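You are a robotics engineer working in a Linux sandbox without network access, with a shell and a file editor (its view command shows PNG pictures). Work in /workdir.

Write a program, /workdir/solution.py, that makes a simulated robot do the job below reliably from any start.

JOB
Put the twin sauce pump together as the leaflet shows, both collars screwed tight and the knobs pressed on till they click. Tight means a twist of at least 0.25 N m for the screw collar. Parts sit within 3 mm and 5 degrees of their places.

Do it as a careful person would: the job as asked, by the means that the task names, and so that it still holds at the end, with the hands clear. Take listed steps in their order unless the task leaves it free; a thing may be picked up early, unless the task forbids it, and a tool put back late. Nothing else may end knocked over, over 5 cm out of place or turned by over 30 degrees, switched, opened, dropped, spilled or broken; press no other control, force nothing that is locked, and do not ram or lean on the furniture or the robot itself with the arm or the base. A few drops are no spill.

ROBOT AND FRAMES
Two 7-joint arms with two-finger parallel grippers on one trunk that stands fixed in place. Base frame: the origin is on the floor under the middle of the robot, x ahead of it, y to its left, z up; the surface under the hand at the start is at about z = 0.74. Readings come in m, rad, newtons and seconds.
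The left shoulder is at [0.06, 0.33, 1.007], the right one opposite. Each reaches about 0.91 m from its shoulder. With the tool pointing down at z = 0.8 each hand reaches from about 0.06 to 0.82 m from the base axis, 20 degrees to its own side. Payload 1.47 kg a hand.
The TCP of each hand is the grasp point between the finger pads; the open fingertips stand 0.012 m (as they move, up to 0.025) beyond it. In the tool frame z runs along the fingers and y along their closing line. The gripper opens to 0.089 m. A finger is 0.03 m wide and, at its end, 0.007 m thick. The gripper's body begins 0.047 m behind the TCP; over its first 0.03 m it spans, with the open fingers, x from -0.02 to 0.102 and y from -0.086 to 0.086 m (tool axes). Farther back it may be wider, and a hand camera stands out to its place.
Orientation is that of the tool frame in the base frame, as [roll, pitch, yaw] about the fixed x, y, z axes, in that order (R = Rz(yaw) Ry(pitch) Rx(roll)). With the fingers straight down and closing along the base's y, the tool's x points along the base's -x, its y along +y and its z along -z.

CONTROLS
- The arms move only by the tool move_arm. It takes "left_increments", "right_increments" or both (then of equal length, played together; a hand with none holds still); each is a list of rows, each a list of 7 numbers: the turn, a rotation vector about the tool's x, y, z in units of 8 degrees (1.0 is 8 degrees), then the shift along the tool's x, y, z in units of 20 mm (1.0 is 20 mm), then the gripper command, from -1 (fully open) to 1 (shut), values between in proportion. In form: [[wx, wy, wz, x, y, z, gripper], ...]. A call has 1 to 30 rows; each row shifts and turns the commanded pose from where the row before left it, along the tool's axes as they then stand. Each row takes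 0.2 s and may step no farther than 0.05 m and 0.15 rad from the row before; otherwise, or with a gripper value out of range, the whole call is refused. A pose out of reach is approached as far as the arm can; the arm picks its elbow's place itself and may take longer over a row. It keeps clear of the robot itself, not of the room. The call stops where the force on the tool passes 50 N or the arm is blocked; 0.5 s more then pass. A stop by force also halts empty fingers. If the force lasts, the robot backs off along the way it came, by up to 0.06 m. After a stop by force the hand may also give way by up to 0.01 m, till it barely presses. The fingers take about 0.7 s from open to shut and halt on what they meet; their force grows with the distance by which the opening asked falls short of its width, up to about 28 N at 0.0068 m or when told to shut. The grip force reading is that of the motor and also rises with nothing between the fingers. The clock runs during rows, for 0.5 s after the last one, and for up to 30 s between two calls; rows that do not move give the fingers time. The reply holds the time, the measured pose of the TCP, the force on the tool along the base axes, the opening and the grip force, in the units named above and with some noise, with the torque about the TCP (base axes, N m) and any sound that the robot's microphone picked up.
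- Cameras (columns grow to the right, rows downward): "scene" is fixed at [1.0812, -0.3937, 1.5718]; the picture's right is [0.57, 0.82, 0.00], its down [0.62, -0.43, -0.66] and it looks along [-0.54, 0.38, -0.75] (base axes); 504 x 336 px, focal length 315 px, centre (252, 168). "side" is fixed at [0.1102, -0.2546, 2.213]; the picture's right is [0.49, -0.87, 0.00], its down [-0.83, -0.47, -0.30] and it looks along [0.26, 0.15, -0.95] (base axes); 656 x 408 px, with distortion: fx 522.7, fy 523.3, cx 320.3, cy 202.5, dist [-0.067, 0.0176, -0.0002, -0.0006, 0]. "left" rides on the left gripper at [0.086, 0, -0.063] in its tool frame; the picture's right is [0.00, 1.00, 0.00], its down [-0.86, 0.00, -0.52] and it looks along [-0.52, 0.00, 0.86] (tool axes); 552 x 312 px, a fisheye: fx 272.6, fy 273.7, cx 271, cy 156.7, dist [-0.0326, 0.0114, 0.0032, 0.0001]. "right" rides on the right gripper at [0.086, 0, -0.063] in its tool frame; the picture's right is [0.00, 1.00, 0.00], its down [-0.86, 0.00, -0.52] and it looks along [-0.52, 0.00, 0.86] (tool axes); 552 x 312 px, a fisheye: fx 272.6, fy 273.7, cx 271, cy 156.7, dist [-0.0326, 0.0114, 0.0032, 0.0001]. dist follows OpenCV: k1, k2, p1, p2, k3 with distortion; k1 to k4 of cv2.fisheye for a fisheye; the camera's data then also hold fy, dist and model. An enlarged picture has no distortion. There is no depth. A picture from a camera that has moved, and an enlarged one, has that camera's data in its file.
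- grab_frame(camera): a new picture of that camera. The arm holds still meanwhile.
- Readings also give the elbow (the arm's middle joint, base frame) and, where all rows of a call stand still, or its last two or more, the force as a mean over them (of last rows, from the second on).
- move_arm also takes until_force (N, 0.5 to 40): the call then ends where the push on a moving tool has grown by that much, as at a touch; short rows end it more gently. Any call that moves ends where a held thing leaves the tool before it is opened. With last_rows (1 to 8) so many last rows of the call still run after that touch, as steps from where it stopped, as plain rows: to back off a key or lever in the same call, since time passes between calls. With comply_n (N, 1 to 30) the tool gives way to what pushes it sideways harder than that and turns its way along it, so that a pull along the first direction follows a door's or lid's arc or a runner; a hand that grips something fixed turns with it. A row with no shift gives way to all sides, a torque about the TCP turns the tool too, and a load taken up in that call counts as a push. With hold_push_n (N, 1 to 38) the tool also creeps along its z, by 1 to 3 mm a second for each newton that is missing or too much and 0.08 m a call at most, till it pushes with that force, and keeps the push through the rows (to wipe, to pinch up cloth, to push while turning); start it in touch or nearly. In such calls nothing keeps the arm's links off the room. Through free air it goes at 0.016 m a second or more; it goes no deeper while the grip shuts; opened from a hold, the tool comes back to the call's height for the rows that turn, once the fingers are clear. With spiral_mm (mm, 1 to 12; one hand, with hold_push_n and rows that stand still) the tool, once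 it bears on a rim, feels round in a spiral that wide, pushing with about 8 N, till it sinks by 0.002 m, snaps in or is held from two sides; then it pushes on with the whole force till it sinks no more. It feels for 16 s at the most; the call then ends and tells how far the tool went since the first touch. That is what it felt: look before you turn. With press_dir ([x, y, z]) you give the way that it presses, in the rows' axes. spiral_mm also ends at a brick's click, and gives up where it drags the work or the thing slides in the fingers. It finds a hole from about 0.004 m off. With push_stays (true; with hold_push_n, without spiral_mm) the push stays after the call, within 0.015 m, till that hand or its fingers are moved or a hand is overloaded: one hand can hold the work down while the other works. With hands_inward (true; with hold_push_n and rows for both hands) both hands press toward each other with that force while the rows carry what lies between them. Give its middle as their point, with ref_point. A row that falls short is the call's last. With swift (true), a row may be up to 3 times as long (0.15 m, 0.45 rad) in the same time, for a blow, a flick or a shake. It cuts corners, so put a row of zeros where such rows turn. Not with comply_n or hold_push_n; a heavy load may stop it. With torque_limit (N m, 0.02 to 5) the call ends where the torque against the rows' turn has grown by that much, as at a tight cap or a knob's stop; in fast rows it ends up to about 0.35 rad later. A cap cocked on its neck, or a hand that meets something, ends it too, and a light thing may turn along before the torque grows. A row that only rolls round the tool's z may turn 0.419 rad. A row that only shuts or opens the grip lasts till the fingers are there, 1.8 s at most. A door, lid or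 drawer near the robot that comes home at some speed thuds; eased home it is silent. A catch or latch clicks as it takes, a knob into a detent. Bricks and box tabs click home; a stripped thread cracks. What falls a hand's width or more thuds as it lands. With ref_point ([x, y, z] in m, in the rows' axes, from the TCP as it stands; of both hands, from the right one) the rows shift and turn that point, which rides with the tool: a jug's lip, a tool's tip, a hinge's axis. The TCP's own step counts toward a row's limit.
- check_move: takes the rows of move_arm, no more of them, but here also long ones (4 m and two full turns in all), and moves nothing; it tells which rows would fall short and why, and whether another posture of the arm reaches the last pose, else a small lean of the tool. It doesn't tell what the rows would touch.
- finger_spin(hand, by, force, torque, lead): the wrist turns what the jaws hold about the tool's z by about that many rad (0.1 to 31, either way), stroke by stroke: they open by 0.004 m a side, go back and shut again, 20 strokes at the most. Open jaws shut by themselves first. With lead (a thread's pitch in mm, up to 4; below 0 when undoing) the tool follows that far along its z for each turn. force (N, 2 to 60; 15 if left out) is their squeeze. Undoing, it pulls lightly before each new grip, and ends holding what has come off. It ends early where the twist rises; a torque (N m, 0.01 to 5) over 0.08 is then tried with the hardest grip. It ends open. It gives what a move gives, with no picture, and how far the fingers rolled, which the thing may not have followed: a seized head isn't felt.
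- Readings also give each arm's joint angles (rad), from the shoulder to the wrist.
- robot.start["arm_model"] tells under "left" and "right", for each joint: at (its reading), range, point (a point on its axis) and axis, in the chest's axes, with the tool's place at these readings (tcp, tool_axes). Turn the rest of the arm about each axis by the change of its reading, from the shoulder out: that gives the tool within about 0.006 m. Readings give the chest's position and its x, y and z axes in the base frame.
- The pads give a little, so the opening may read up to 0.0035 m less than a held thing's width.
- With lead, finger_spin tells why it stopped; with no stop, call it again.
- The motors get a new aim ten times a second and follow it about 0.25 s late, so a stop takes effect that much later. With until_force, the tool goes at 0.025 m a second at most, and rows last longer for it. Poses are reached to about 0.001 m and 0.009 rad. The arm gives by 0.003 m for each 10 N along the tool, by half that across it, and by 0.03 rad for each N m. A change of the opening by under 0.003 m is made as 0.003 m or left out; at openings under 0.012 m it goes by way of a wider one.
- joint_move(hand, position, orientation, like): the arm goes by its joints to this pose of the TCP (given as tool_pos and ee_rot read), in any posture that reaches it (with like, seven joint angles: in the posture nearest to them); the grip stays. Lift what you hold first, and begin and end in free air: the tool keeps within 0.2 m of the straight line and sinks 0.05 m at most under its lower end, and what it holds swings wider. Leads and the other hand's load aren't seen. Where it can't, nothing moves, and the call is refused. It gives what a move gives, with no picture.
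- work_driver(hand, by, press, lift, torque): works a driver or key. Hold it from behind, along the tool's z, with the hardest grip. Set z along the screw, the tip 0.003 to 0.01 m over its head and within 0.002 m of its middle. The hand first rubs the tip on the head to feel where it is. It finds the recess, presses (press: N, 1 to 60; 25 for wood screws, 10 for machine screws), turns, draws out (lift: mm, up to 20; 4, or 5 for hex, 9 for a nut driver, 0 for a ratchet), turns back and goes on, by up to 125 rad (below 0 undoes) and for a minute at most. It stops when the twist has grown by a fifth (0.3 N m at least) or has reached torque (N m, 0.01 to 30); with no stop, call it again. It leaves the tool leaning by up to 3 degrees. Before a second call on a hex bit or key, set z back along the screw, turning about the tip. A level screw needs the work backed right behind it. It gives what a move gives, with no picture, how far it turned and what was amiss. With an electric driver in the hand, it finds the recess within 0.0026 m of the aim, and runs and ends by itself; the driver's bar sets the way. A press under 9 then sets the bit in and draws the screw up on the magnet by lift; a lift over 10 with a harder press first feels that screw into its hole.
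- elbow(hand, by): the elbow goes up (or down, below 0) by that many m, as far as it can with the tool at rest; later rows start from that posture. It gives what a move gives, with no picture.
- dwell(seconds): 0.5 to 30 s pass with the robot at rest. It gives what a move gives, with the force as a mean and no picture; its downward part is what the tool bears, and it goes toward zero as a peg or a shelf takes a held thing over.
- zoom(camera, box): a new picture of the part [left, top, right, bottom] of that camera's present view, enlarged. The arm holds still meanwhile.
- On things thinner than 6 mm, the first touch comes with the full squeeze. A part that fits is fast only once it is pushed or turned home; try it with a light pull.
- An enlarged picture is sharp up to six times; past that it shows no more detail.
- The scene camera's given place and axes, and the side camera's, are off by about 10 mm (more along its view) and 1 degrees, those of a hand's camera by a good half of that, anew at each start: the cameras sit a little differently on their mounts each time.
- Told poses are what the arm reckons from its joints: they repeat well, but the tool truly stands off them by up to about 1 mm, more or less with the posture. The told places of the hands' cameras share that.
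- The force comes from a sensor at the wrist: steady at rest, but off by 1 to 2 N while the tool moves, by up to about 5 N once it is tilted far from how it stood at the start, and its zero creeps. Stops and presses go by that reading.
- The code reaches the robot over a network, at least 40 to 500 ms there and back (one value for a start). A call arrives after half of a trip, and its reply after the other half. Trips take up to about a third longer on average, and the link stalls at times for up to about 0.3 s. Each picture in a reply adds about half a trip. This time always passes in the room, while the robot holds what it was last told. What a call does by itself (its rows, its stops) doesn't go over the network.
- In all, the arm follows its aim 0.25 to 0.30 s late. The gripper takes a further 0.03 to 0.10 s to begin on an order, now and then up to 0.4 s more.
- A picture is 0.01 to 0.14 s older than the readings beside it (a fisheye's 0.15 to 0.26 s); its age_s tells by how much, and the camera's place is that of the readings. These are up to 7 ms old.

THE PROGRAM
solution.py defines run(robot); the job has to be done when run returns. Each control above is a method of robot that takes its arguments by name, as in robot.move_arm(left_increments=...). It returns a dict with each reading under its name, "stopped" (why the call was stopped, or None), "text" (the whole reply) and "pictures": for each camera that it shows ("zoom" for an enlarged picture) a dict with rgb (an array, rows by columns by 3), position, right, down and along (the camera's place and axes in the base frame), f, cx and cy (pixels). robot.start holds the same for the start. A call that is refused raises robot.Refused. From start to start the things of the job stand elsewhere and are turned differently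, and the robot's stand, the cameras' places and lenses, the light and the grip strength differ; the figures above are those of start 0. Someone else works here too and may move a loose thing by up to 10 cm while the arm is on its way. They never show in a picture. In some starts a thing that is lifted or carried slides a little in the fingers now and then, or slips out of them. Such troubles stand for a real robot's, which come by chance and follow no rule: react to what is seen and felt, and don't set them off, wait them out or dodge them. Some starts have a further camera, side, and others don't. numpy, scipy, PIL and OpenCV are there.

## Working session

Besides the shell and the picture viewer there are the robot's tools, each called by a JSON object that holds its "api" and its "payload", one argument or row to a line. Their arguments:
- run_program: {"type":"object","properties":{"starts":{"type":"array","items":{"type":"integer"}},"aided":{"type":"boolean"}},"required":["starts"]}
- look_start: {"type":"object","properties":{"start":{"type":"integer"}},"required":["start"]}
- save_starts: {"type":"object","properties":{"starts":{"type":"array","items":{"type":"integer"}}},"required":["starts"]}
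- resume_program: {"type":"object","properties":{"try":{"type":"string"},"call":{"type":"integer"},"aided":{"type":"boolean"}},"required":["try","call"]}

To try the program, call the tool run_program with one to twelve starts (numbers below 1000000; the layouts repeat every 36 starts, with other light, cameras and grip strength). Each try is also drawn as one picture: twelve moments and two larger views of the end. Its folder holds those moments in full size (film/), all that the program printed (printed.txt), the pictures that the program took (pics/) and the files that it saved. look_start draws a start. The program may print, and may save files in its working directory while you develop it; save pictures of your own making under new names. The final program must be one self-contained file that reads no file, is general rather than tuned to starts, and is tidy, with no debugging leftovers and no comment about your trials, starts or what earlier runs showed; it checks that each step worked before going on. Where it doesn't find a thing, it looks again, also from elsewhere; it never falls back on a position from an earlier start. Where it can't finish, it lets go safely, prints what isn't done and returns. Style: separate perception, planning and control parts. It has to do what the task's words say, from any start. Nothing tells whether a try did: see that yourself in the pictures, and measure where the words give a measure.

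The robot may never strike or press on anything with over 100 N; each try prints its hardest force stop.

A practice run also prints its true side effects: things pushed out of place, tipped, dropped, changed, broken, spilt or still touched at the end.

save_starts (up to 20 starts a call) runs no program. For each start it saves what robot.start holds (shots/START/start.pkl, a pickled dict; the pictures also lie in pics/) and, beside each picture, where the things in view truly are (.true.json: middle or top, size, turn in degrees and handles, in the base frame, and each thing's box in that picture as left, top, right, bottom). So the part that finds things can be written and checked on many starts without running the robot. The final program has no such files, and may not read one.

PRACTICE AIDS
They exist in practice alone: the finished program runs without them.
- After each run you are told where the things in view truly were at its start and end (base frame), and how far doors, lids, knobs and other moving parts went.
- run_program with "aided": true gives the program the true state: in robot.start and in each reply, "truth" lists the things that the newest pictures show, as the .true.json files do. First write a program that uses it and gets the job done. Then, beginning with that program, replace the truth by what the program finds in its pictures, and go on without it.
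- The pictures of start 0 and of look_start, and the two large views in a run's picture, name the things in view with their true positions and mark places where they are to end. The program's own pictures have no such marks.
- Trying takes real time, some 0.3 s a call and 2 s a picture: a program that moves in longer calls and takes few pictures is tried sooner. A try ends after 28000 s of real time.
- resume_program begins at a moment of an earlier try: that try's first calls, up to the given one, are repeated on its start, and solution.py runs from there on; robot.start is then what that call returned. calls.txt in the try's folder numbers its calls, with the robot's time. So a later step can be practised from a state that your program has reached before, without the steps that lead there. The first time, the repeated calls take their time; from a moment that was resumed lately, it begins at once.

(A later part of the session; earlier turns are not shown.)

```bash
cd /workdir; wc -l src/*.py dev/*.py; cat src/a_*.py src/b_*.py src/c_*.py
```

```text
   117 src/a_geometry.py
   105 src/b_robot.py
   217 src/c_things.py
   125 src/d_picture.py
   134 src/e_fit.py
   114 src/f_find.py
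    84 src/g_scene.py
   131 src/h_motion.py
   126 src/i_grasp.py
    93 src/k_control.py
    53 src/l_cell.py
   146 src/m_skills.py
    84 src/n_job.py
    33 dev/ba.py
     7 dev/build.py
    34 dev/c1.py
     6 dev/cache.py
    22 dev/camu.py
    13 dev/cmp.py
    14 dev/d1.py
    10 dev/d2.py
    28 dev/d3.py
    12 dev/d4.py
    48 dev/data.py
    56 dev/dimfit.py
    21 dev/e1.py
    28 dev/e2.py
    26 dev/e3.py
    35 dev/e4.py
    14 dev/e5.py
    26 dev/e6.py
     8 dev/e7.py
     4 dev/ed.py
    11 dev/f1.py
    25 dev/f2.py
    14 dev/f3.py
    12 dev/grid.py
     9 dev/kin.py
    55 dev/lib0.py
    38 dev/lib1.py
    72 dev/log.py
    18 dev/mont.py
    30 dev/rl.py
    10 dev/sh.py
    17 dev/t1.py
     8 dev/t10.py
    17 dev/t11.py
    10 dev/t2.py
     7 dev/t3.py
     8 dev/t4.py
    19 dev/t5.py
    16 dev/t6.py
     8 dev/t7.py
    14 dev/t8.py
    26 dev/t9.py
    21 dev/x1.py
    13 dev/x2.py
  2452 total
"""Puts the twin sauce pump together with two arms, guided by the hand cameras.

The parts of this file: geometry, models, perception, planning, control and the job.
Lengths are in m and angles in rad, except in the models' drawings, which are in mm.
"""
import copy
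import functools
import itertools
from dataclasses import dataclass, replace

import cv2
import numpy as np
from scipy.sparse.csgraph import dijkstra
from scipy.spatial.transform import Rotation


class Trouble(Exception):
    """A step did not go as planned."""


# ======================================================================================
# Geometry
# ======================================================================================

MM = 0.001
DEG = np.pi / 180
AHEAD, LEFT, UP = np.eye(3)


def unit(vectors):
    return vectors / np.maximum(np.linalg.norm(vectors, axis=-1, keepdims=True), 1e-12)


def wrap(angle, period=2 * np.pi):
    return (angle + period / 2) % period - period / 2


def turn(axis, angle):
    """Rotation matrices about one unit axis, for an angle or an array of them."""
    cross = np.cross(np.eye(3), axis)
    angle = np.asarray(angle, float)[..., None, None]
    return np.eye(3) + np.sin(angle) * cross + (1 - np.cos(angle)) * (cross @ cross)


def ring_round(axis, count):
    """Unit vectors at right angles to the axis."""
    first = unit(np.cross(axis, np.eye(3)[np.abs(axis).argmin()]))
    angles = np.linspace(0, 2 * np.pi, count, endpoint=False)[:, None]
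    return np.cos(angles) * first + np.sin(angles) * np.cross(unit(axis), first)


def frame(position=(0, 0, 0), rotation=np.eye(3)):
    """4 x 4 poses; positions and rotations broadcast against each other."""
    position = np.asarray(position, float)
    pose = np.zeros(np.broadcast_shapes(position.shape[:-1], rotation.shape[:-2]) + (4, 4))
    pose[..., :3, :3], pose[..., :3, 3], pose[..., 3, 3] = rotation, position, 1
    return pose


def upright(position=(0, 0, 0), yaw=0.0):
    return frame(position, turn(UP, yaw))


def raised(pose, height):
    return frame(np.multiply.outer(height, UP)) @ pose


def transform(pose, points):
    return points @ np.swapaxes(pose[..., :3, :3], -1, -2) + pose[..., None, :3, 3]


def yaw_of(pose):
    return np.arctan2(pose[..., 1, 0], pose[..., 0, 0])


def tilt_of(pose):
    return np.arccos(np.clip(pose[2, 2], -1, 1))


def rotation_vector(matrix):
    return Rotation.from_matrix(matrix).as_rotvec()


def rotation_matrix(vector):
    return Rotation.from_rotvec(vector).as_matrix()


def pointing_down(yaw, lean):
    """Tool orientation: at yaw 0 the camera is on the -x side; a positive lean lifts the camera."""
    return turn(UP, yaw) @ np.diag([-1.0, 1.0, -1.0]) @ turn(LEFT, lean)


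def place_prisms(prisms, pose):
    """Prisms are rows of x, y, yaw, half length, half width, rounding and top; they reach down without end."""
    placed = np.array(prisms, float).reshape(-1, 7)
    placed[:, :2] = placed[:, :2] @ turn(UP, yaw_of(pose))[:2, :2].T + pose[:2, 3]
    placed[:, 2] += yaw_of(pose)
    placed[:, 6] += pose[2, 3]
    return placed


def prism_distance(prisms, points):
    """Signed distance from each point to the nearest of the prisms."""
    points = np.asarray(points, np.float32)
    nearest = np.full(points.shape[:-1], np.inf, np.float32)
    for x, y, yaw, length, width, rounding, top in np.asarray(prisms, np.float32):
        dx, dy = points[..., 0] - x, points[..., 1] - y
        along = np.abs(dx * np.cos(yaw) + dy * np.sin(yaw)) - length
        across = np.abs(dy * np.cos(yaw) - dx * np.sin(yaw)) - width
        nearest = np.minimum(nearest, corner_distance(corner_distance(along, across) - rounding, points[..., 2] - top))
    return nearest


def corner_distance(a, b):
    return np.sqrt(np.maximum(a, 0) ** 2 + np.maximum(b, 0) ** 2) + np.minimum(np.maximum(a, b), 0)


# ======================================================================================
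# Models: the robot
# ======================================================================================

FULL_OPENING = 0.089
CAMERA_PITCH = 31 * DEG
CAMERA_POSE = frame((0.086, 0.0, -0.063), turn(LEFT, -CAMERA_PITCH) @ turn(UP, 90 * DEG))


def fingertip(opening):
    """How far the fingertips stand beyond the TCP; they swing forward as the jaws close."""
    return np.sqrt(0.055 ** 2 - (opening / 2 - 0.009) ** 2) - 0.030


def gripper_spheres(opening):
    """Rows of x, y, z and radius that cover the hand, in the tool frame."""
    half, tip = opening / 2 / MM, fingertip(opening) / MM
    finger = [(x, half + 3.5, tip - 3, 4) for x in (-11.5, -4, 4, 11.5)]
    finger += [(x, half + 7, tip - back, 7.5) for x in (-8, 0, 8) for back in (13, 24, 35)]
    finger += [(0, half + 14, tip - 49, 14), (0, half + 28, tip - 62, 12), (0, half + 40, tip - 72, 12),
               (0, half / 2 + 30, tip - 85, 18), (0, half / 2 + 14, tip - 68, 15)]
    fingers = [(x, side * y, z, radius) for x, y, z, radius in finger for side in (-1, 1)]
    body = [(0, y, -72, 25) for y in (-32, 0, 32)] + [(0, y, -110, 35) for y in (-22, 22)]
    body += [(0, 0, -155, 45), (0, 0, -205, 45), (0, 0, -255, 48), (-45, 0, -100, 23), (-45, 0, -120, 20)]
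    camera = [(90, 0, -70, 20), (88, 0, -92, 22), (58, 0, -115, 18)]
    return np.array(fingers + body + camera) * MM


def place_spheres(spheres, pose):
    return np.c_[transform(pose, spheres[:, :3]), spheres[:, 3]]


class Kinematics:
    """Forward and inverse kinematics of one arm, for whole arrays of postures at once."""

    def __init__(self, start, side):
        model, chest = start["arm_model"][side], np.array(start["chest position"])
        self.outward = 1 if side == "left" else -1
        self.reference = np.array(model["at"])
        self.limits = np.array(model["range"])
        self.points = np.array(model["point"]) + chest
        self.axes = unit(np.array(model["axis"]))
        self.tool = frame(np.array(model["tcp"]) + chest, Rotation.from_matrix(np.array(model["tool_axes"]).T).as_matrix())
        self.shoulder = self.points[0]
        self.span = np.linalg.norm(np.diff(self.points[[0, 3, 4]], axis=0), axis=1).sum()

    def forward(self, joints):
        """A point on each joint's axis, the axes and the tool's pose."""
        rotation = np.broadcast_to(np.eye(3), joints.shape[:-1] + (3, 3))
        shift, points, axes = 0.0, [], []
        for point, axis, angle in zip(self.points, self.axes, np.moveaxis(joints - self.reference, -1, 0)):
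            points.append(rotation @ point + shift)
            axes.append(rotation @ axis)
            rotation = rotation @ turn(axis, angle)
            shift = points[-1] - rotation @ point
        return np.stack(points, -2), np.stack(axes, -2), frame(shift, rotation) @ self.tool

    def inverse(self, poses, swivel):
        """Joint angles for the poses, with the elbow swung inward by swivel, and whether each was reached."""
        swivel = np.broadcast_to(swivel, len(poses))[:, None]
        offset = poses[:, :3, 3] - self.shoulder
        bearing = np.arctan2(offset[:, 1], offset[:, 0])
        joints = np.tile([0, 0.3, 0, 1.6, 0, 1.2, 0], (len(poses), 1))
        joints[:, 0] = -self.outward * bearing
        joints[:, 6] = wrap(self.outward * (yaw_of(poses) - bearing))
        for _ in range(16):
            points, axes, tool = self.forward(joints)
            reach = unit(points[:, 4] - self.shoulder)
            level = unit(np.cross(UP, reach))
            normal = level * np.cos(swivel) + self.outward * np.cross(reach, level) * np.sin(swivel)
            error = np.c_[poses[:, :3, 3] - tool[:, :3, 3],
                          0.3 * rotation_vector(poses[:, :3, :3] @ tool[:, :3, :3].transpose(0, 2, 1)),
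                          0.3 * ((self.shoulder - points[:, 3]) * normal).sum(1)]
            elbow = (np.cross(axes, points[:, 3:4] - points) * normal[:, None]).sum(2) * (np.arange(7) < 3)
            jacobian = np.dstack([np.cross(axes, tool[:, None, :3, 3] - points), 0.3 * axes, 0.3 * elbow])
            damped = jacobian @ jacobian.transpose(0, 2, 1) + 1e-4 * np.eye(7)
            step = np.linalg.solve(damped, jacobian @ error[..., None])[..., 0]
            joints = joints + step * np.minimum(1, 0.5 / (np.abs(step).max(1, keepdims=True) + 1e-12))
            joints[:, 6] = wrap(joints[:, 6])
        return joints, (np.linalg.norm(error[:, :6], axis=1) < 0.5 * MM) & (self.slack(joints) > 0.05)

    def slack(self, joints):
        """The least angle that is left to any joint's limit."""
        return np.minimum(joints - self.limits[:, 0], self.limits[:, 1] - joints).min(-1)

    def stretch(self, poses):
        """How much farther the wrist could get from the shoulder at these poses, at best."""
        axis = poses[..., :3, 2]
        offset = poses[..., :3, 3] - 0.247 * axis - self.shoulder
        along = (offset * axis).sum(-1)
        return self.span - np.hypot(along, np.linalg.norm(np.cross(offset, axis), axis=-1) - 0.076)

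    def link_spheres(self, joints):
        """Centres and radii of spheres that cover the upper arm, the forearm and the wrist."""
        points, axes, _ = self.forward(joints)
        shoulder, upper, elbow, wrist = (points[..., i, :] for i in (0, 2, 3, 4))
        forearm = axes[..., 4, :] * np.sign(((elbow - wrist) * axes[..., 4, :]).sum(-1, keepdims=True))
        elbow_side, wrist_side = self.outward * axes[..., 3, :], self.outward * axes[..., 5, :]
        spheres = [((shoulder + upper) / 2, 0.055), (upper - 0.2 * (upper - shoulder), 0.055), (elbow, 0.055),
                   (elbow + 0.06 * elbow_side, 0.05), (wrist + 0.31 * forearm + 0.04 * elbow_side, 0.05),
                   (wrist + 0.23 * forearm, 0.05), (wrist + 0.15 * forearm, 0.05),
                   (wrist + 0.07 * forearm + 0.04 * wrist_side, 0.05), (wrist, 0.05), (wrist + 0.06 * wrist_side, 0.045)]
        return np.stack([centre for centre, _ in spheres], -2), np.array([radius for _, radius in spheres])


# ======================================================================================
# Models: the things on the table, drawn in mm with the origin at the middle of the foot
# ======================================================================================
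# An edge sample is a row of: point (3), tangent (3), facing (3), swell (1).
# It shows only while its facing does not point toward the camera.
# A swell moves the point sideways onto the outline of a round body.

def line(start, end, facing=(0, 0, 0), swell=0.0, count=None):
    start, end = np.array([start, end]) * MM
    count = count or int(np.clip(np.linalg.norm(end - start) / (6 * MM), 5, 16))
    return np.c_[start + np.linspace(0.08, 0.92, count)[:, None] * (end - start),
                 np.tile([*unit(end - start), *facing, swell * MM], (count, 1))]


def rectangle(length, width, z, facing=0, x=0, y=0, rounding=0.0):
    """Half length and half width; facing is 1 to show the far side, -1 the near side, 0 both."""
    corners = np.array([(-1, -1, 0), (1, -1, 0), (1, 1, 0), (-1, 1, 0)]) * (length, width, 0) + (x, y, z)
    return np.vstack([line(start, end, facing * np.cross(unit(end - start), UP), facing * rounding)
                      for start, end in zip(corners, np.roll(corners, -1, axis=0))])


def ring(radius, z, facing=0, x=0, count=32):
    outward = ring_round(UP, count)
    return np.c_[(radius * outward + (x, 0, z)) * MM, np.cross(UP, outward), facing * outward, np.zeros(count)]


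def shaft(radius, start, end, count=None):
    return np.vstack([line(start, end, swell=side * radius, count=count) for side in (-1, 1)])


def hoop(radius, z, wire, facing=0):
    edges = np.vstack([ring(radius, z, facing)] * 2)
    edges[:, 9] = np.repeat([wire, -wire], len(edges) // 2) * MM
    return edges


def globe(radius, z):
    return np.array([[0, 0, z * MM, *tangent, 0, 0, 0, radius * MM] for tangent in ring_round(UP, 32)])


def box(length, width, top, x=0, y=0):
    return np.array([x, y, 0, length, width, 0, top]) * MM


def post(radius, top, x=0, y=0):
    return np.array([x, y, 0, 0, 0, radius, top]) * MM


@dataclass(frozen=True, eq=False)
class Kind:
    """What a kind of thing looks like and the room it takes."""
    name: str
    edges: np.ndarray
    prisms: list
    skin: np.ndarray  # Samples that show its colour from any side.
    colour: tuple  # Against the table's: log red to green, log blue to green, least and most log brightness.
    symmetry: int = 0  # Turns about the vertical that leave it the same; 0 if it is round.

    @property
    def hull(self):
        return np.vstack([self.edges[:, :3], underside(self)[:, :3]])


TABLE_HEIGHT = 0.74
GREY, BLACK = (0.18, 0.16, -0.5, 0.7), (0.18, 0.18, -1.2, -0.4)
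STAND = Kind(
    "stand", symmetry=1, colour=BLACK, skin=rectangle(108, 49, 44, y=42.7),
    edges=np.vstack([rectangle(115, 55, 44, y=42.7), rectangle(115, 55, 12, -1, y=42.7),
                     *(rectangle(43.4, 43.4, z, facing, x, 42.7) for x in (-60, 60) for z, facing in ((44, 0), (12, 1))),
                     *(rectangle(108.2, 35.1, z, facing, y=-63.7) for z, facing in ((17, 1), (12, -1))),
                     *(rectangle(101.2, 28.5, z, facing, y=-63.7) for z, facing in ((17, -1), (12, 1)))]),
    prisms=[box(125, 102.5, 12), box(115, 55, 44, y=42.7), box(108, 35, 17, y=-63.7)])
LEAFLET = Kind(
    "leaflet", symmetry=1, colour=(0.2, 0.1, -0.2, 0.9), skin=line((3, -200, 10), (3, 200, 10)),
    edges=np.vstack([line((0, -210, 5), (0, 210, 5), count=40),
                     *(line((0, y, 5), end) for y in (-210, 210) for end in ((120, y, 4), (100, y, 178)))]),
    prisms=[box(95 - 7.5 * i, 211, 31 + 26 * i, x=95 + 7.5 * i) for i in range(10)])
RACK = Kind(
    "rack", symmetry=1, colour=GREY, skin=rectangle(70, 17, 22, x=102),
    edges=np.vstack([rectangle(79.7, 21.6, 22.4, 1, x=102.2), ring(12, 22.4, -1, 50, 16), ring(12, 22.4, -1, 100, 16),
                     ring(7.7, 22.4, -1, 157.2, 12), line((-17.9, -21.6, 5), (-17.9, 21.6, 5))]),
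    prisms=[box(100, 21.6, 5.2, x=82), box(79.7, 21.6, 22.5, x=102.2), post(7.5, 21)])
TRAY = Kind(
    "drip tray", symmetry=2, colour=GREY, skin=np.vstack([rectangle(80, 12, 10), line((-90, 0, 10), (90, 0, 10))]),
    edges=np.vstack([rectangle(100, 27, 17.8, 1), rectangle(97.3, 24.3, 18, -1), rectangle(98, 25, 2, -1, rounding=2)]),
    prisms=[box(100, 27, 18)])
RED_TUB = Kind(
    "red tub", symmetry=4, colour=(1.27, -0.21, -1.9, -0.5), skin=rectangle(40, 40, 75),
    edges=np.vstack([rectangle(41.9, 41.9, 94.6), rectangle(39.05, 39.05, 94.6), rectangle(39, 39, 3, -1, rounding=3)]),
    prisms=[*(box(1.5, 42, 95, x=x) for x in (-40.5, 40.5)), *(box(42, 1.5, 95, y=y) for y in (-40.5, 40.5))])
BROWN_TUB = replace(RED_TUB, name="brown tub", colour=(0.5, -0.13, -2.0, -0.5))
LID = Kind(
    "lid", symmetry=1, colour=GREY, skin=np.vstack([rectangle(35, 35, 6), line((0, -50, 17), (0, -105, 17), count=16)]),
    edges=np.vstack([rectangle(43.9, 43.9, 8), rectangle(44, 44, 5, -1), ring(20, 33), ring(16.1, 32.6),
                     shaft(4, (0, -45, 16.5), (0, -100, 16.5))]),
    prisms=[box(44, 44, 8), post(21, 33), box(4.2, 47, 21.5, y=-66)])
BARREL = Kind(
    "barrel", colour=(-0.18, 0.51, -0.8, 0.4), skin=ring(15.5, 106),
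    edges=np.vstack([ring(19, 108), ring(11.5, 106.6), ring(19, 105, -1), shaft(14.8, (0, 0, 38), (0, 0, 80)),
                     ring(15, 34.7, -1), ring(6.5, 0, -1, count=16)]),
    prisms=[post(19.1, 108)])
BALL = Kind("ball", colour=(0.15, 0.16, -1.2, -0.1), skin=ring(4.5, 8), edges=globe(7.95, 7.9), prisms=[post(8, 16)])
SPRING = Kind(
    "spring", colour=(0.14, 0.14, -0.8, 0.5), skin=np.vstack([ring(9.5, z, count=12) for z in (10, 20, 30)]),
    edges=np.vstack([hoop(9.7, 35.2, 0.8), hoop(9.7, 1, 0.8, -1), shaft(10.4, (0, 0, 0), (0, 0, 36))]),
    prisms=[post(10.5, 36)])
PLUNGER = Kind(
    "plunger", colour=GREY, skin=np.vstack([ring(8.5, 12, count=12), ring(2, 74, count=8)]),
    edges=np.vstack([ring(11, 12), ring(10.9, 1, -1), ring(11, 5, -1), ring(11, 7.9, -1),
                     ring(6, 73.6, -1, count=24), ring(4.5, 75.1, count=24), shaft(6, (0, 0, 22), (0, 0, 72))]),
    prisms=[post(11, 12.5), post(6, 75.5)])
COLLAR = Kind(
    "collar", colour=BLACK, skin=ring(16, 12),
    edges=np.vstack([ring(24.1, 16.6), ring(24.8, 0, -1), ring(7.15, 16.6, count=24)]),
    prisms=[post(25, 17)])
KNOB = Kind(
    "knob", colour=(0.34, -0.8, -0.3, 0.7), skin=ring(9, 12),
    edges=np.vstack([ring(17, 14), ring(16.9, 0, -1), ring(13, 18)]),
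    prisms=[post(17, 18.5)])


@dataclass(eq=False)
class Thing:
    kind: Kind
    pose: np.ndarray
    assembled: bool = False

    @property
    def position(self):
        return self.pose[:3, 3]

    @property
    def prisms(self):
        return place_prisms(self.kind.prisms, self.pose)

    @property
    def hull(self):
        return transform(self.pose, self.kind.hull)


@functools.cache
def underside(kind):
    """Small spheres over the kind's foot. Only its underside can meet what stands on the table."""
    spheres = []
    for x, y, _, length, width, rounding, _ in kind.prisms:
        xs, ys = (np.linspace(-half, half, int(np.ceil(half / (12 * MM))) + 1) for half in (length, width))
        rim = rounding * ring_round(UP, 8)[:, :2] if rounding else np.zeros((1, 2))
        spheres += [(x + a + c, y + b + d, 0, 0) for a, b, (c, d) in itertools.product(xs, ys, rim)]
    return np.array(spheres)


def prisms_of(things):
    return np.vstack([np.zeros((0, 7)), *(thing.prisms for thing in things)])


# ======================================================================================
# Models: how the parts are held and where they go
# ======================================================================================

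@dataclass(frozen=True)
class Handling:
    width: float  # Between the pads.
    lowest: float  # The fingertips stay this far over the part's foot.
    release: float  # The hand takes it down to this height over its seat.
    entry: float  # From this height over its seat on, it is within what it goes into.
    narrows: tuple = ()  # At these heights it may catch.
    push: float = 4.0
    sites: tuple = ((0.0, 0.0, 0.0),)  # The x, y and heading of the grip on the part.


def handling_in_mm(width, lowest, release, entry, *narrows, **rest):
    return Handling(width * MM, lowest * MM, release * MM, entry * MM, tuple(height * MM for height in narrows), **rest)


TUB_WALLS = tuple((x * MM, y * MM, 0.0) for x in (0, -12, 12) for y in (-40.5, 40.5))
LID_HEADINGS = tuple((0.0, 0.0, (side + off) * DEG) for side in (-90, 90) for off in range(-30, 31, 10))
HANDLING = {
    TRAY: handling_in_mm(54, 7.5, 0, 5, 5, 0),
    RED_TUB: handling_in_mm(3, 68, 0, 32, 32, 0, sites=TUB_WALLS),
    BROWN_TUB: handling_in_mm(3, 68, 0, 32, 32, 0, sites=TUB_WALLS),
    LID: handling_in_mm(42, 11, 0, 5, 5, 0, sites=LID_HEADINGS),
    BARREL: handling_in_mm(37, 96, 11.5, 105, 76),
    BALL: handling_in_mm(16, 1, 74.5, 73),
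    SPRING: handling_in_mm(21, 19, 39.5, 56, 56),
    PLUNGER: handling_in_mm(11.5, 48, 1, 21, 20),
    COLLAR: handling_in_mm(50, 3, 6.8, 69, 55.5, 12, 6.8),
    KNOB: handling_in_mm(33.6, 2.5, 1.5, 9.5, 9.5, 1.5),
}


@dataclass(eq=False)
class Seat:
    """The place of one part, told from the part that it is lined up with."""
    kind: Kind
    base: "Seat"
    offset: tuple
    guide: "Seat" = None  # A part that it slides down along.
    thing: Thing = None

    @property
    def pose(self):
        return self.base.thing.pose @ frame(np.multiply(self.offset, MM))


def leaflet_steps(stand):
    """The leaflet's steps in their order, each a list of seats."""
    base = Seat(STAND, None, (0, 0, 0), thing=stand)
    tubs = [Seat(RED_TUB, base, (-60, 42.7, 12)), Seat(BROWN_TUB, base, (60, 42.7, 12))]
    lids = [Seat(LID, tub, (0, 0, 89.6)) for tub in tubs]
    barrels = [Seat(BARREL, lid, (0, 0, -72.4)) for lid in lids]
    balls, springs, plungers = ([Seat(kind, barrel, (0, 0, z)) for barrel in barrels]
                                for kind, z in ((BALL, 35), (SPRING, 52), (PLUNGER, 87.5)))
    collars = [Seat(COLLAR, lid, (0, 0, 21.1), guide=plunger) for lid, plunger in zip(lids, plungers)]
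    knobs = [Seat(KNOB, plunger, (0, 0, 66)) for plunger in plungers]
    return [[Seat(TRAY, base, (0, -63.7, 12))], tubs, lids, barrels, balls, springs, plungers, collars, knobs]
```

```bash
cd /workdir; cat src/d_*.py src/e_*.py
```

```text
# ======================================================================================
# Perception: pictures
# ======================================================================================

class Camera:
    """A hand camera: its lens, and how it truly sits on its mount."""

    def __init__(self, data):
        self.focal = np.array([data["f"], data["fy"]])
        self.centre = np.array([data["cx"], data["cy"]])
        self.distortion = np.array(data["dist"])
        self.size = np.array(data["rgb"].shape[1::-1])
        self.mount = np.eye(4)

    def pixels(self, local):
        """Where points, given in the camera's axes, fall in the fisheye frame."""
        off_axis = np.hypot(local[..., 0], local[..., 1])
        angle = np.arctan2(off_axis, local[..., 2])
        bent = angle * np.polyval([*self.distortion[::-1], 1], angle ** 2)
        return self.centre + self.focal * local[..., :2] * (bent / np.maximum(off_axis, 1e-9))[..., None]

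    def zoom_box(self, hand, points):
        """The box whose enlargement, a square as wide as the box, shows the points."""
        local = unit(transform(np.linalg.inv(hand @ CAMERA_POSE @ self.mount), points))
        plane = local[:, :2] / np.maximum(local[:, 2:], 0.5)
        middle = np.clip((plane.min(0) + plane.max(0)) / 2, (-0.9, -0.5), (0.9, 0.5))
        half = max(np.abs(plane - middle).max(), 0.17) * np.array([1, 0.1])
        corners = self.pixels(np.array([(*(middle - half), 1), (*(middle + half), 1)]))
        ends = np.clip([corners.min(0) - (0, 4), corners.max(0) + (0, 4)], 0, self.size)
        return np.round(ends).astype(int).ravel().tolist()


class Picture:
    """One picture, with the camera's pose and a mask of what the robot itself does not hide."""

    def __init__(self, data, camera, robot_spheres):
        self.camera, self.fisheye = camera, data.get("model") == "fisheye"
        self.rgb = cv2.GaussianBlur(data["rgb"].astype(np.float32), (0, 0), 0.7)
        self.focal, self.centre = data["f"], np.array([data["cx"], data["cy"]])
        axes = np.array([data["right"], data["down"], data["along"]]).T
        self.told = frame(data["position"], Rotation.from_matrix(axes).as_matrix())
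        self.robot_spheres = robot_spheres
        self.mask_robot()

    @property
    def pose(self):
        return self.told @ self.camera.mount

    @property
    def eye(self):
        return self.pose[:3, 3]

    def project(self, points, pose=None):
        pose = self.pose if pose is None else pose
        local = (points - pose[:3, 3]) @ pose[:3, :3]
        if self.fisheye:
            return self.camera.pixels(local) - 0.5
        return self.centre - 0.5 + self.focal * local[..., :2] / np.maximum(local[..., 2:], 1e-3)

    def table_colour(self):
        green = greenness(self.rgb) * self.free
        return np.median(self.rgb[green >= 0.6 * np.percentile(green[green >= 0], 90)], 0)

    def colours(self, points):
        """Log red to green, log blue to green and log brightness at the points in view, against the table's."""
        pixels = self.project(points)
        red, green, blue = np.log((sample(self.rgb, pixels) + 10) / (self.table_colour + 10)).T
        return np.c_[red - green, blue - green, green][sample(self.free, pixels) > 0.99]

    def edges(self, blur):
        if blur not in self.edge_fields:
            self.edge_fields[blur] = edge_field(self.rgb, blur) * self.free[..., None]
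        return self.edge_fields[blur]

    def mask_robot(self):
        self.edge_fields = {}
        self.free = np.zeros(self.rgb.shape[:2], np.float32)
        self.free[3:-3, 3:-3] = 1
        for *centre, radius in self.robot_spheres:
            ray = centre - self.eye
            if ray @ self.pose[:3, 2] > 1.5 * radius:
                outline = self.project(centre + (radius + 2 * MM) * ring_round(ray, 12))
                cv2.fillConvexPoly(self.free, np.round(outline).astype(np.int32), 0)

    def hiding(self, points):
        """The same picture, less what the hull of the points covers."""
        picture, hull = copy.copy(self), cv2.convexHull(np.round(self.project(points)).astype(np.int32))
        picture.free = cv2.polylines(cv2.fillConvexPoly(self.free.copy(), hull, 0), [hull], True, 0, 9)
        picture.edge_fields = {}
        return picture


def sample(image, pixels):
    """The image's values at an array of pixel positions; zero outside it."""
    flat = np.asarray(pixels, np.float32).reshape(-1, pixels.shape[-2], 2)
    return cv2.remap(image, flat, None, cv2.INTER_LINEAR).reshape(pixels.shape[:-1] + image.shape[2:])


def edge_field(rgb, blur):
    """Two channels that hold each edge's doubled direction, of length near 1 at any clear edge."""
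    smooth = np.log(cv2.GaussianBlur(rgb, (0, 0), blur) + 25)
    gx, gy = (cv2.Sobel(smooth, -1, *order, scale=blur / 8) for order in ((1, 0), (0, 1)))
    xx, yy, xy = ((a * b) @ np.ones(3, np.float32) for a, b in ((gx, gx), (gy, gy), (gx, gy)))
    return np.dstack([xx - yy, 2 * xy]) / (xx + yy + 0.07 ** 2)[..., None]


def greenness(rgb):
    return (rgb[..., 1] - np.maximum(rgb[..., 0], rgb[..., 2])) / (rgb[..., 1] + 10)


def find_table(pictures, height):
    """The least and greatest x and y of the green table top, as far as the pictures show it."""
    xs, ys = np.arange(0.1, 1.2, 4 * MM), np.arange(-0.9, 0.9, 4 * MM)
    grid = np.stack(np.meshgrid(xs, ys, [height], indexing="ij"), -1)[:, :, 0]
    green = np.zeros(grid.shape[:2], bool)
    for picture in pictures:
        pixels = picture.project(grid)
        level = greenness(sample(picture.rgb, pixels)) * (sample(picture.free, pixels) > 0.99)
        green |= level > 0.6 * np.percentile(level[level > 0], 75)
    green = cv2.morphologyEx(green.astype(np.uint8), cv2.MORPH_OPEN, np.ones((3, 3))) > 0
    rows, columns = green.sum(1) > 60, green.sum(0) > 40
    return np.array([[xs[rows].min(), ys[columns].min()], [xs[rows].max(), ys[columns].max()]])


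# ======================================================================================
# Perception: fitting a model's edges to pictures
# ======================================================================================

NO_PRISMS = np.zeros((0, 7))


def doubled(normals):
    return np.stack([normals[..., 0] ** 2 - normals[..., 1] ** 2, 2 * normals[..., 0] * normals[..., 1]], -1)


class Outline:
    """The edges that a thing at some pose would show in one picture."""

    def __init__(self, edges, pose, picture, blockers=NO_PRISMS):
        rays = edges[:, :3] - transform(np.linalg.inv(pose), picture.eye[None])
        points = edges[:, :3] + edges[:, 9:] * unit(np.cross(edges[:, 3:6], rays))
        places = transform(pose, points)
        pixels = picture.project(places)
        tangents = unit(picture.project(transform(pose, points + 1e-4 * edges[:, 3:6])) - pixels)
        shown = ((rays * edges[:, 6:9]).sum(1) >= 0) & (sample(picture.free, pixels) > 0.99)
        if len(blockers):
            sight = places + np.geomspace(2 * MM, 0.25, 40)[:, None, None] * unit(picture.eye - places)
            shown &= prism_distance(blockers, sight).min(0) > -0.3 * MM
        self.picture, self.points, self.pixels = picture, points[shown], pixels[shown]
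        self.tangents, self.normals = tangents[shown], tangents[shown, ::-1] * (-1, 1)
        self.pixel_size = np.linalg.norm(rays, axis=1).mean() / picture.focal

    def __len__(self):
        return len(self.points)

    def match(self, reach):
        """Finds the picture's edge within reach of each sample: its offset in pixels and its clearness."""
        reach = max(reach / self.pixel_size, 1.5)
        offsets = np.arange(-np.ceil(reach) - 1, np.ceil(reach) + 1.1, 0.5)
        across = self.pixels[:, None] + offsets[:, None] * self.normals[:, None]
        profile = np.mean([sample(self.picture.rgb, across + along * self.tangents[:, None]) for along in (-2, -1, 0, 1, 2)], 0)
        slope = np.linalg.norm(profile[:, 2:] - profile[:, :-2], axis=2)
        before, middle, after = slope[:, :-2], slope[:, 1:-1], slope[:, 2:]
        appeal = ((middle >= before) & (middle >= after)) * middle * np.exp(-(offsets[2:-2] / reach) ** 2)
        best = np.arange(len(self)), appeal.argmax(1)
        bend = np.minimum(before[best] - 2 * middle[best] + after[best], -1e-6)
        self.offsets = offsets[2:-2][best[1]] + np.clip(0.25 * (before[best] - after[best]) / bend, -0.25, 0.25)
        contrast = middle[best] * (appeal[best] > 0) / (profile.mean((1, 2)) + 60)
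        self.weights = np.clip(contrast / 0.03 - 0.6, 0, 1)
        return self

    def misfit(self, pose, mount):
        """How far, in pixels, the samples would lie from their matched edges."""
        pixels = self.picture.project(transform(pose, self.points), self.picture.told @ mount)
        return ((pixels - self.pixels) * self.normals).sum(1) - self.offsets


def outlines(edges, pose, pictures, blockers=NO_PRISMS):
    return [outline for outline in (Outline(edges, pose, picture, blockers) for picture in pictures) if len(outline) > 5]


def nudge(change):
    """The pose for a shift and a rotation vector."""
    return frame(change[..., :3], rotation_matrix(change[..., 3:]))


def robust_step(misfit, weights, change, spread, tolerance):
    """Improves the change so that the misfits vanish, outliers aside; spread is its likely size."""
    residuals = misfit(change)
    jacobian = np.zeros((len(residuals), len(change)))
    for i in np.flatnonzero(spread):
        jacobian[:, i] = (misfit(change + 0.01 * spread * (np.arange(len(change)) == i)) - residuals) / 0.01
    scaled, step = change / np.where(spread > 0, spread, np.inf), np.zeros(len(change))
    for _ in range(8):
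        weighted = jacobian.T * weights / (1 + ((residuals + jacobian @ step) / tolerance) ** 2) / 1.5 ** 2
        step = -np.linalg.solve(weighted @ jacobian + np.eye(len(change)), weighted @ residuals + scaled)
    return change + step * spread


def search(edges, pose, pictures, ranges, step, about=None, blockers=NO_PRISMS):
    """The best pose on a grid: ranges are three shifts and three turns, either way, in the frame about."""
    about = pose if about is None else about
    local = np.linalg.inv(about) @ pose
    size = np.linalg.norm(transform(local, edges[:, :3]), axis=1).mean()
    steps = step / np.array([1, 1, 1, size, size, size])
    axes = [np.arange(-round(extent / pitch), round(extent / pitch) + 1) * pitch for extent, pitch in zip(ranges, steps)]
    poses = about @ nudge(np.array(list(itertools.product(*axes)))) @ local
    scores = np.zeros(len(poses))
    for outline in outlines(edges, pose, pictures, blockers):
        picture = outline.picture
        strength = picture.edges(0.8 * 1.5 ** round(np.log(max(0.6 * step / outline.pixel_size, 1)) / np.log(1.5)))
        scores += (sample(strength, picture.project(transform(poses, outline.points))) * doubled(outline.normals)).sum((1, 2))
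    return poses[scores.argmax()] if scores.any() else pose


def refine(edges, pose, pictures, spread, reach=1.5 * MM, about=None, blockers=NO_PRISMS):
    """Fits the pose closely; spread gives the likely shifts and turns in the frame about."""
    about = pose if about is None else about
    local, change = np.linalg.inv(about) @ pose, np.zeros(6)
    for part in (1, 0.7, 0.5, 0.35):
        seen = [outline.match(part * reach) for outline in outlines(edges, about @ nudge(change) @ local, pictures, blockers)]
        if not seen:
            break
        change = robust_step(
            lambda c: np.concatenate([o.misfit(about @ nudge(c) @ local, o.picture.camera.mount) for o in seen]),
            np.concatenate([o.weights for o in seen]), change, np.array(spread, float),
            max(0.25 * part * reach / seen[0].pixel_size, 0.5))
    return about @ nudge(change) @ local


def support(edges, pose, pictures, blockers=NO_PRISMS, tolerance=0.5 * MM):
    """The share of the visible edge samples that the pictures bear out."""
    hits = [outline.match(2 * tolerance).weights * (np.abs(outline.offsets) < max(tolerance / outline.pixel_size, 0.8))
            for outline in outlines(edges, pose, pictures, blockers)]
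    return sum(map(np.sum, hits)) / max(sum(map(len, hits)), 12)


def calibrate(camera, stand, close, wide):
    """Finds how the camera sits on its mount, together with the stand's pose, from pictures of the stand."""
    found = []
    for picture in close:
        pose = search(STAND.edges, stand, [picture], (27 * MM, 27 * MM, 27 * MM, 0, 0, 3 * DEG), 4.5 * MM)
        pose = search(STAND.edges, pose, [picture], (4 * MM, 4 * MM, 8 * MM, 0, 0, 2 * DEG), 2 * MM)
        found.append(refine(STAND.edges, pose, [picture], [5 * MM] * 3 + [1 * DEG] * 3, 3 * MM))
    seen = [outline.match(1.5 * MM) for pose, picture in zip(found, close) for outline in outlines(STAND.edges, pose, [picture])]
    spread = np.array([20 * MM, 20 * MM, 1 * MM, 0, 0, 3 * DEG] + [10 * MM] * 3 + [1 * DEG] * 3)
    change = np.zeros(12)
    for reach in np.array([5, 4, 3, 2, 1.5, 1, 0.7]) * MM:
        for tolerance in (8, 2, 0.25 * reach / seen[0].pixel_size):
            change = robust_step(lambda c: np.concatenate([o.misfit(stand @ nudge(c[:6]), nudge(c[6:])) for o in seen]),
                                 np.concatenate([o.weights for o in seen]), change, spread, tolerance)
        camera.mount = nudge(change[6:])
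        for picture in close + wide:
            picture.mask_robot()
        seen = [outline.match(reach) for outline in outlines(STAND.edges, stand @ nudge(change[:6]), close + wide)]
    return stand @ nudge(change[:6])
```

```bash
cd /workdir; cat src/f_*.py src/g_*.py
```

```text
# ======================================================================================
# Perception: finding things on the table
# ======================================================================================

LIKE_FROM_AFAR = 0.5
RACK_PLACES = {BALL: [(0, 0, 21)], SPRING: [(50, 0, 5)], PLUNGER: [(100, 0, 5)], BARREL: [(157.2, 0, 5)]}


def colour_share(kind, pose, pictures):
    """The share of the thing's skin that shows its colour."""
    colours = np.vstack([picture.colours(transform(pose, kind.skin[:, :3])) for picture in pictures])
    tolerance = 0.11 + 0.4 * np.hypot(*np.subtract(kind.colour[:2], GREY[:2]))
    right = np.linalg.norm(colours[:, :2] - kind.colour[:2], axis=1) < tolerance
    return (right & (colours[:, 2] > kind.colour[2]) & (colours[:, 2] < kind.colour[3])).sum() / max(len(colours), 8)


def likeness(kind, pose, pictures, blockers=NO_PRISMS):
    """From 0 to 1: how well edges and colour bear out that the thing is there."""
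    return np.sqrt(support(kind.edges, pose, pictures, blockers, 0.8 * MM) * colour_share(kind, pose, pictures))


class TableMap:
    """Pictures laid flat over the table at any height; edges at that height coincide in all of them."""
    CELL = 3 * MM

    def __init__(self, pictures, bounds, height):
        self.pictures, self.height = pictures, height
        self.corner = bounds[0] - 0.03
        self.shape = tuple(((bounds[1] - bounds[0] + 0.06) / self.CELL).astype(int))
        cells = np.moveaxis(np.indices(self.shape), 0, -1)
        self.points = np.dstack([self.corner + cells * self.CELL, np.full(self.shape, height)])
        self.levels = {}

    def level(self, z):
        """The pictures' mean edge field at a height over the table; x runs down the rows, y along them."""
        if z not in self.levels:
            size, total, count = (2 * self.shape[1], 2 * self.shape[0]), 0, 0
            plane = np.array([[0, 0.5, -0.25], [0.5, 0, -0.25], [0, 0, 0]]) * self.CELL
            for picture in self.pictures:
                lens = np.c_[picture.focal * np.eye(3, 2), (*(picture.centre - 0.5), 1)]
                warp = lens @ picture.pose[:3, :3].T @ (plane + np.outer((*self.corner, self.height + z) - picture.eye, UP))
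                rgb, free = (cv2.warpPerspective(image, warp, size, flags=cv2.INTER_LINEAR | cv2.WARP_INVERSE_MAP)
                             for image in (picture.rgb, picture.free))
                free = cv2.erode(free, np.ones((5, 5)))[..., None]
                total, count = total + edge_field(rgb, 0.8) * free, count + free
            mean = cv2.GaussianBlur(total / (count + 0.5), (0, 0), 0.8)
            self.levels[z] = cv2.resize(mean, self.shape[::-1], interpolation=cv2.INTER_AREA)
        return self.levels[z]

    def scores(self, kind, yaw):
        """For each cell: how well the level edges of a thing standing there at this yaw are borne out."""
        edges = kind.edges[(np.abs(kind.edges[:, 5]) < 0.01) & (kind.edges[:, 2] > 1 * MM)]
        edges = edges[::len(edges) // 60 + 1]
        normals = np.cross(UP, edges[:, 3:6]) @ turn(UP, yaw).T
        offsets = (edges[:, :3] @ turn(UP, yaw).T + edges[:, 9:] * normals)[:, :2] / self.CELL
        total = np.zeros(self.shape + (2,), np.float32)
        for offset, z, direction in zip(np.round(offsets).astype(int), edges[:, 2], doubled(normals[:, 1::-1])):
            target = tuple(slice(max(-o, 0), n - max(o, 0)) for o, n in zip(offset, self.shape))
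            source = tuple(slice(max(o, 0), n - max(-o, 0)) for o, n in zip(offset, self.shape))
            total[target] += cv2.multiply(self.level(round(z / (2 * MM)) * 2 * MM)[source], (*direction, 0, 0))
        return total.sum(2) / len(edges)

    def candidates(self, kind, taken, count=30):
        """Likely poses for the kind, the best first, outside the prisms that are taken."""
        size = np.linalg.norm(kind.edges[:, :2], axis=1).mean()
        yaws = np.arange(0, 2 * np.pi / kind.symmetry, 1.3 * self.CELL / size) if kind.symmetry else [0.0]
        best, best_yaw = np.full(self.shape, -1.0), np.zeros(self.shape)
        for yaw in np.linspace(-0.3, 0.3, 25) if kind is LEAFLET else yaws:
            scores = self.scores(kind, yaw)
            best_yaw[scores > best], best = yaw, np.maximum(best, scores)
        best[prism_distance(taken, self.points) < 0] = -1
        peaks = np.argwhere((best == cv2.dilate(best, np.ones((5, 5)))) & (best > 0.02))
        peaks = peaks[np.argsort(-best[tuple(peaks.T)])][:count]
        return [upright(self.points[tuple(peak)], best_yaw[tuple(peak)]) for peak in peaks]


def settle(kind, pose, pictures, blockers=NO_PRISMS, extent=3 * MM):
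    """Fits a thing that stands upright at a known height near the pose."""
    swing = 1.5 * extent / np.linalg.norm(kind.edges[:, :2], axis=1).mean() if kind.symmetry else 0
    pose = search(kind.edges, pose, pictures, (extent, extent, 0, 0, 0, swing), extent / 4, blockers=blockers)
    return refine(kind.edges, pose, pictures, (extent, extent, 0, 0, 0, swing), 1.2 * MM, blockers=blockers)


def find(kind, table_map, known, count):
    """Up to count things of the kind that are not among the known ones."""
    pictures, blockers = table_map.pictures, prisms_of(known)
    racks = [thing for thing in known if thing.kind is RACK]
    poses = [rack.pose @ frame(np.multiply(place, MM)) for rack in racks for place in RACK_PLACES.get(kind, ())]
    poses += table_map.candidates(kind, blockers)
    rated = []
    for pose in [pose for pose in poses if colour_share(kind, pose, pictures) > 0.3][:count + 6]:
        pose = settle(kind, pose, pictures, blockers)
        rated.append((likeness(kind, pose, pictures, blockers), Thing(kind, pose)))
    found = []
    for rating, thing in sorted(rated, key=lambda pair: -pair[0] - 0.25 * (pair[1].position[2] > table_map.height + 3 * MM)):
        others = [other for other in known + found if other.kind is not RACK or kind is RACK]
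        if rating > LIKE_FROM_AFAR and prism_distance(prisms_of(others), thing.position[None] * (1, 1, 0))[0] > 5 * MM:
            found.append(thing)
    return found[:count]


def find_stand(picture, table):
    """The stand's rough pose, from one picture of a camera that is not calibrated yet; or None."""
    best, best_rating = None, 0.5
    poses = TableMap([picture], table, TABLE_HEIGHT).candidates(STAND, NO_PRISMS, 3)
    for pose in poses + [pose @ upright((0, 2 * 42.7 * MM, 0), np.pi) for pose in poses]:
        pose = search(STAND.edges, pose, [picture], (18 * MM, 18 * MM, 27 * MM, 0, 0, 3 * DEG), 4.5 * MM)
        pose = refine(STAND.edges, pose, [picture], [5 * MM] * 3 + [1 * DEG] * 3, 4 * MM)
        rating = likeness(STAND, pose, [picture])
        if rating > best_rating:
            best, best_rating = upright((*pose[:2, 3], TABLE_HEIGHT), yaw_of(pose)), rating
    return best


# ======================================================================================
# Perception: close looks, and what is known of the scene
# ======================================================================================

INVENTORY = {STAND: 1, LEAFLET: 1, RED_TUB: 1, BROWN_TUB: 1, RACK: 2, TRAY: 1,
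             LID: 2, BARREL: 2, COLLAR: 2, KNOB: 2, BALL: 2, PLUNGER: 2, SPRING: 2}
LIKE_FROM_CLOSE = 0.45


def locate_held(kind, expected, hand, picture):
    """The pose of the part in the fingers; it may have slid or pivoted between the pads."""
    pads = hand @ frame((0, 0, fingertip(HANDLING[kind].width) - 6 * MM))
    slid = search(kind.edges, expected, [picture], (8 * MM, 0, 12 * MM, 0, 12 * DEG, 0), 1 * MM, about=pads)
    spread = (1.5 * MM, 0.5 * MM, 1.5 * MM, 0.4 * DEG, 2 * DEG, 0.4 * DEG)
    fits = [refine(kind.edges, pose, [picture], spread, about=pads) for pose in (expected, slid)]
    ratings = [support(kind.edges, pose, [picture]) for pose in fits]
    return fits[int(ratings[1] > ratings[0] + 0.08)]


def locate_seated(kind, seat, picture, blockers):
    """The pose of a part that was let go at its seat; it may have stuck higher up."""
    spin = 2 * DEG * (kind.symmetry > 0)
    stuck = search(kind.edges, raised(seat, 4 * MM), [picture], (3 * MM, 3 * MM, 8 * MM, 0, 0, spin), 0.8 * MM, blockers=blockers)
    spread = (1 * MM, 1 * MM, 1 * MM, 1 * DEG, 1 * DEG, spin)
    fits = [refine(kind.edges, pose, [picture], spread, blockers=blockers) for pose in (seat, stuck)]
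    ratings = [support(kind.edges, pose, [picture], blockers) for pose in fits]
    return fits[int(ratings[1] > ratings[0] + 0.08)]


def in_view(thing, picture, blockers):
    return len(Outline(thing.kind.edges, thing.pose, picture, blockers)) > 0.3 * len(thing.kind.edges)


class Scene:
    """The table and the things on it."""

    def __init__(self, pictures):
        self.table = find_table(pictures, TABLE_HEIGHT)
        self.height = TABLE_HEIGHT
        self.things = []

    def all(self, kind):
        return [thing for thing in self.things if thing.kind is kind]

    def loose(self, kind):
        return [thing for thing in self.all(kind) if not thing.assembled]

    def missing(self):
        return {kind: count - len(self.all(kind)) for kind, count in INVENTORY.items() if len(self.all(kind)) < count}

    def prisms(self, without=None):
        """The table, the wall along its left edge and the things; until they are known, all the room they may take."""
        middle, half = self.table.mean(0), np.diff(self.table, axis=0)[0] / 2
        room = [(*middle, 0, *half, 0, self.height), (0, self.table[1, 1] + 1, 0, 2, 1, 0, 3)]
        if not self.all(LEAFLET):
            room += [(*middle, 0, *half, 0.02, self.height + 0.13), (self.table[1, 0], middle[1], 0, 0.22, 0.28, 0, self.height + 0.26)]
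        return np.vstack([room, prisms_of(thing for thing in self.things if thing is not without)])

    def blockers(self, thing):
        return prisms_of(other for other in self.things if other is not thing)

    def update(self, pictures):
        """Forgets the loose things that the pictures show to be gone, and looks for whatever is missing."""
        for thing in [thing for thing in self.things if not thing.assembled and thing.kind is not LEAFLET]:
            blockers = self.blockers(thing)
            views = [picture for picture in pictures if in_view(thing, picture, blockers)]
            if len(views) > 1:
                thing.pose = settle(thing.kind, thing.pose, views, blockers)
                if likeness(thing.kind, thing.pose, views, blockers) < LIKE_FROM_AFAR:
                    self.things.remove(thing)
        table_map = TableMap(pictures, self.table, self.height)
        for kind, count in self.missing().items():
            self.things += find(kind, table_map, self.things, count)

    def confirm(self, thing, picture):
        """Fits the thing anew in a close picture, and tells whether it is there."""
        blockers = self.blockers(thing)
        pose = settle(thing.kind, thing.pose, [picture], blockers, 3 * MM if thing.assembled else 6 * MM)
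        there = likeness(thing.kind, pose, [picture], blockers) > LIKE_FROM_CLOSE
        if there:
            thing.pose = pose
        return there
```

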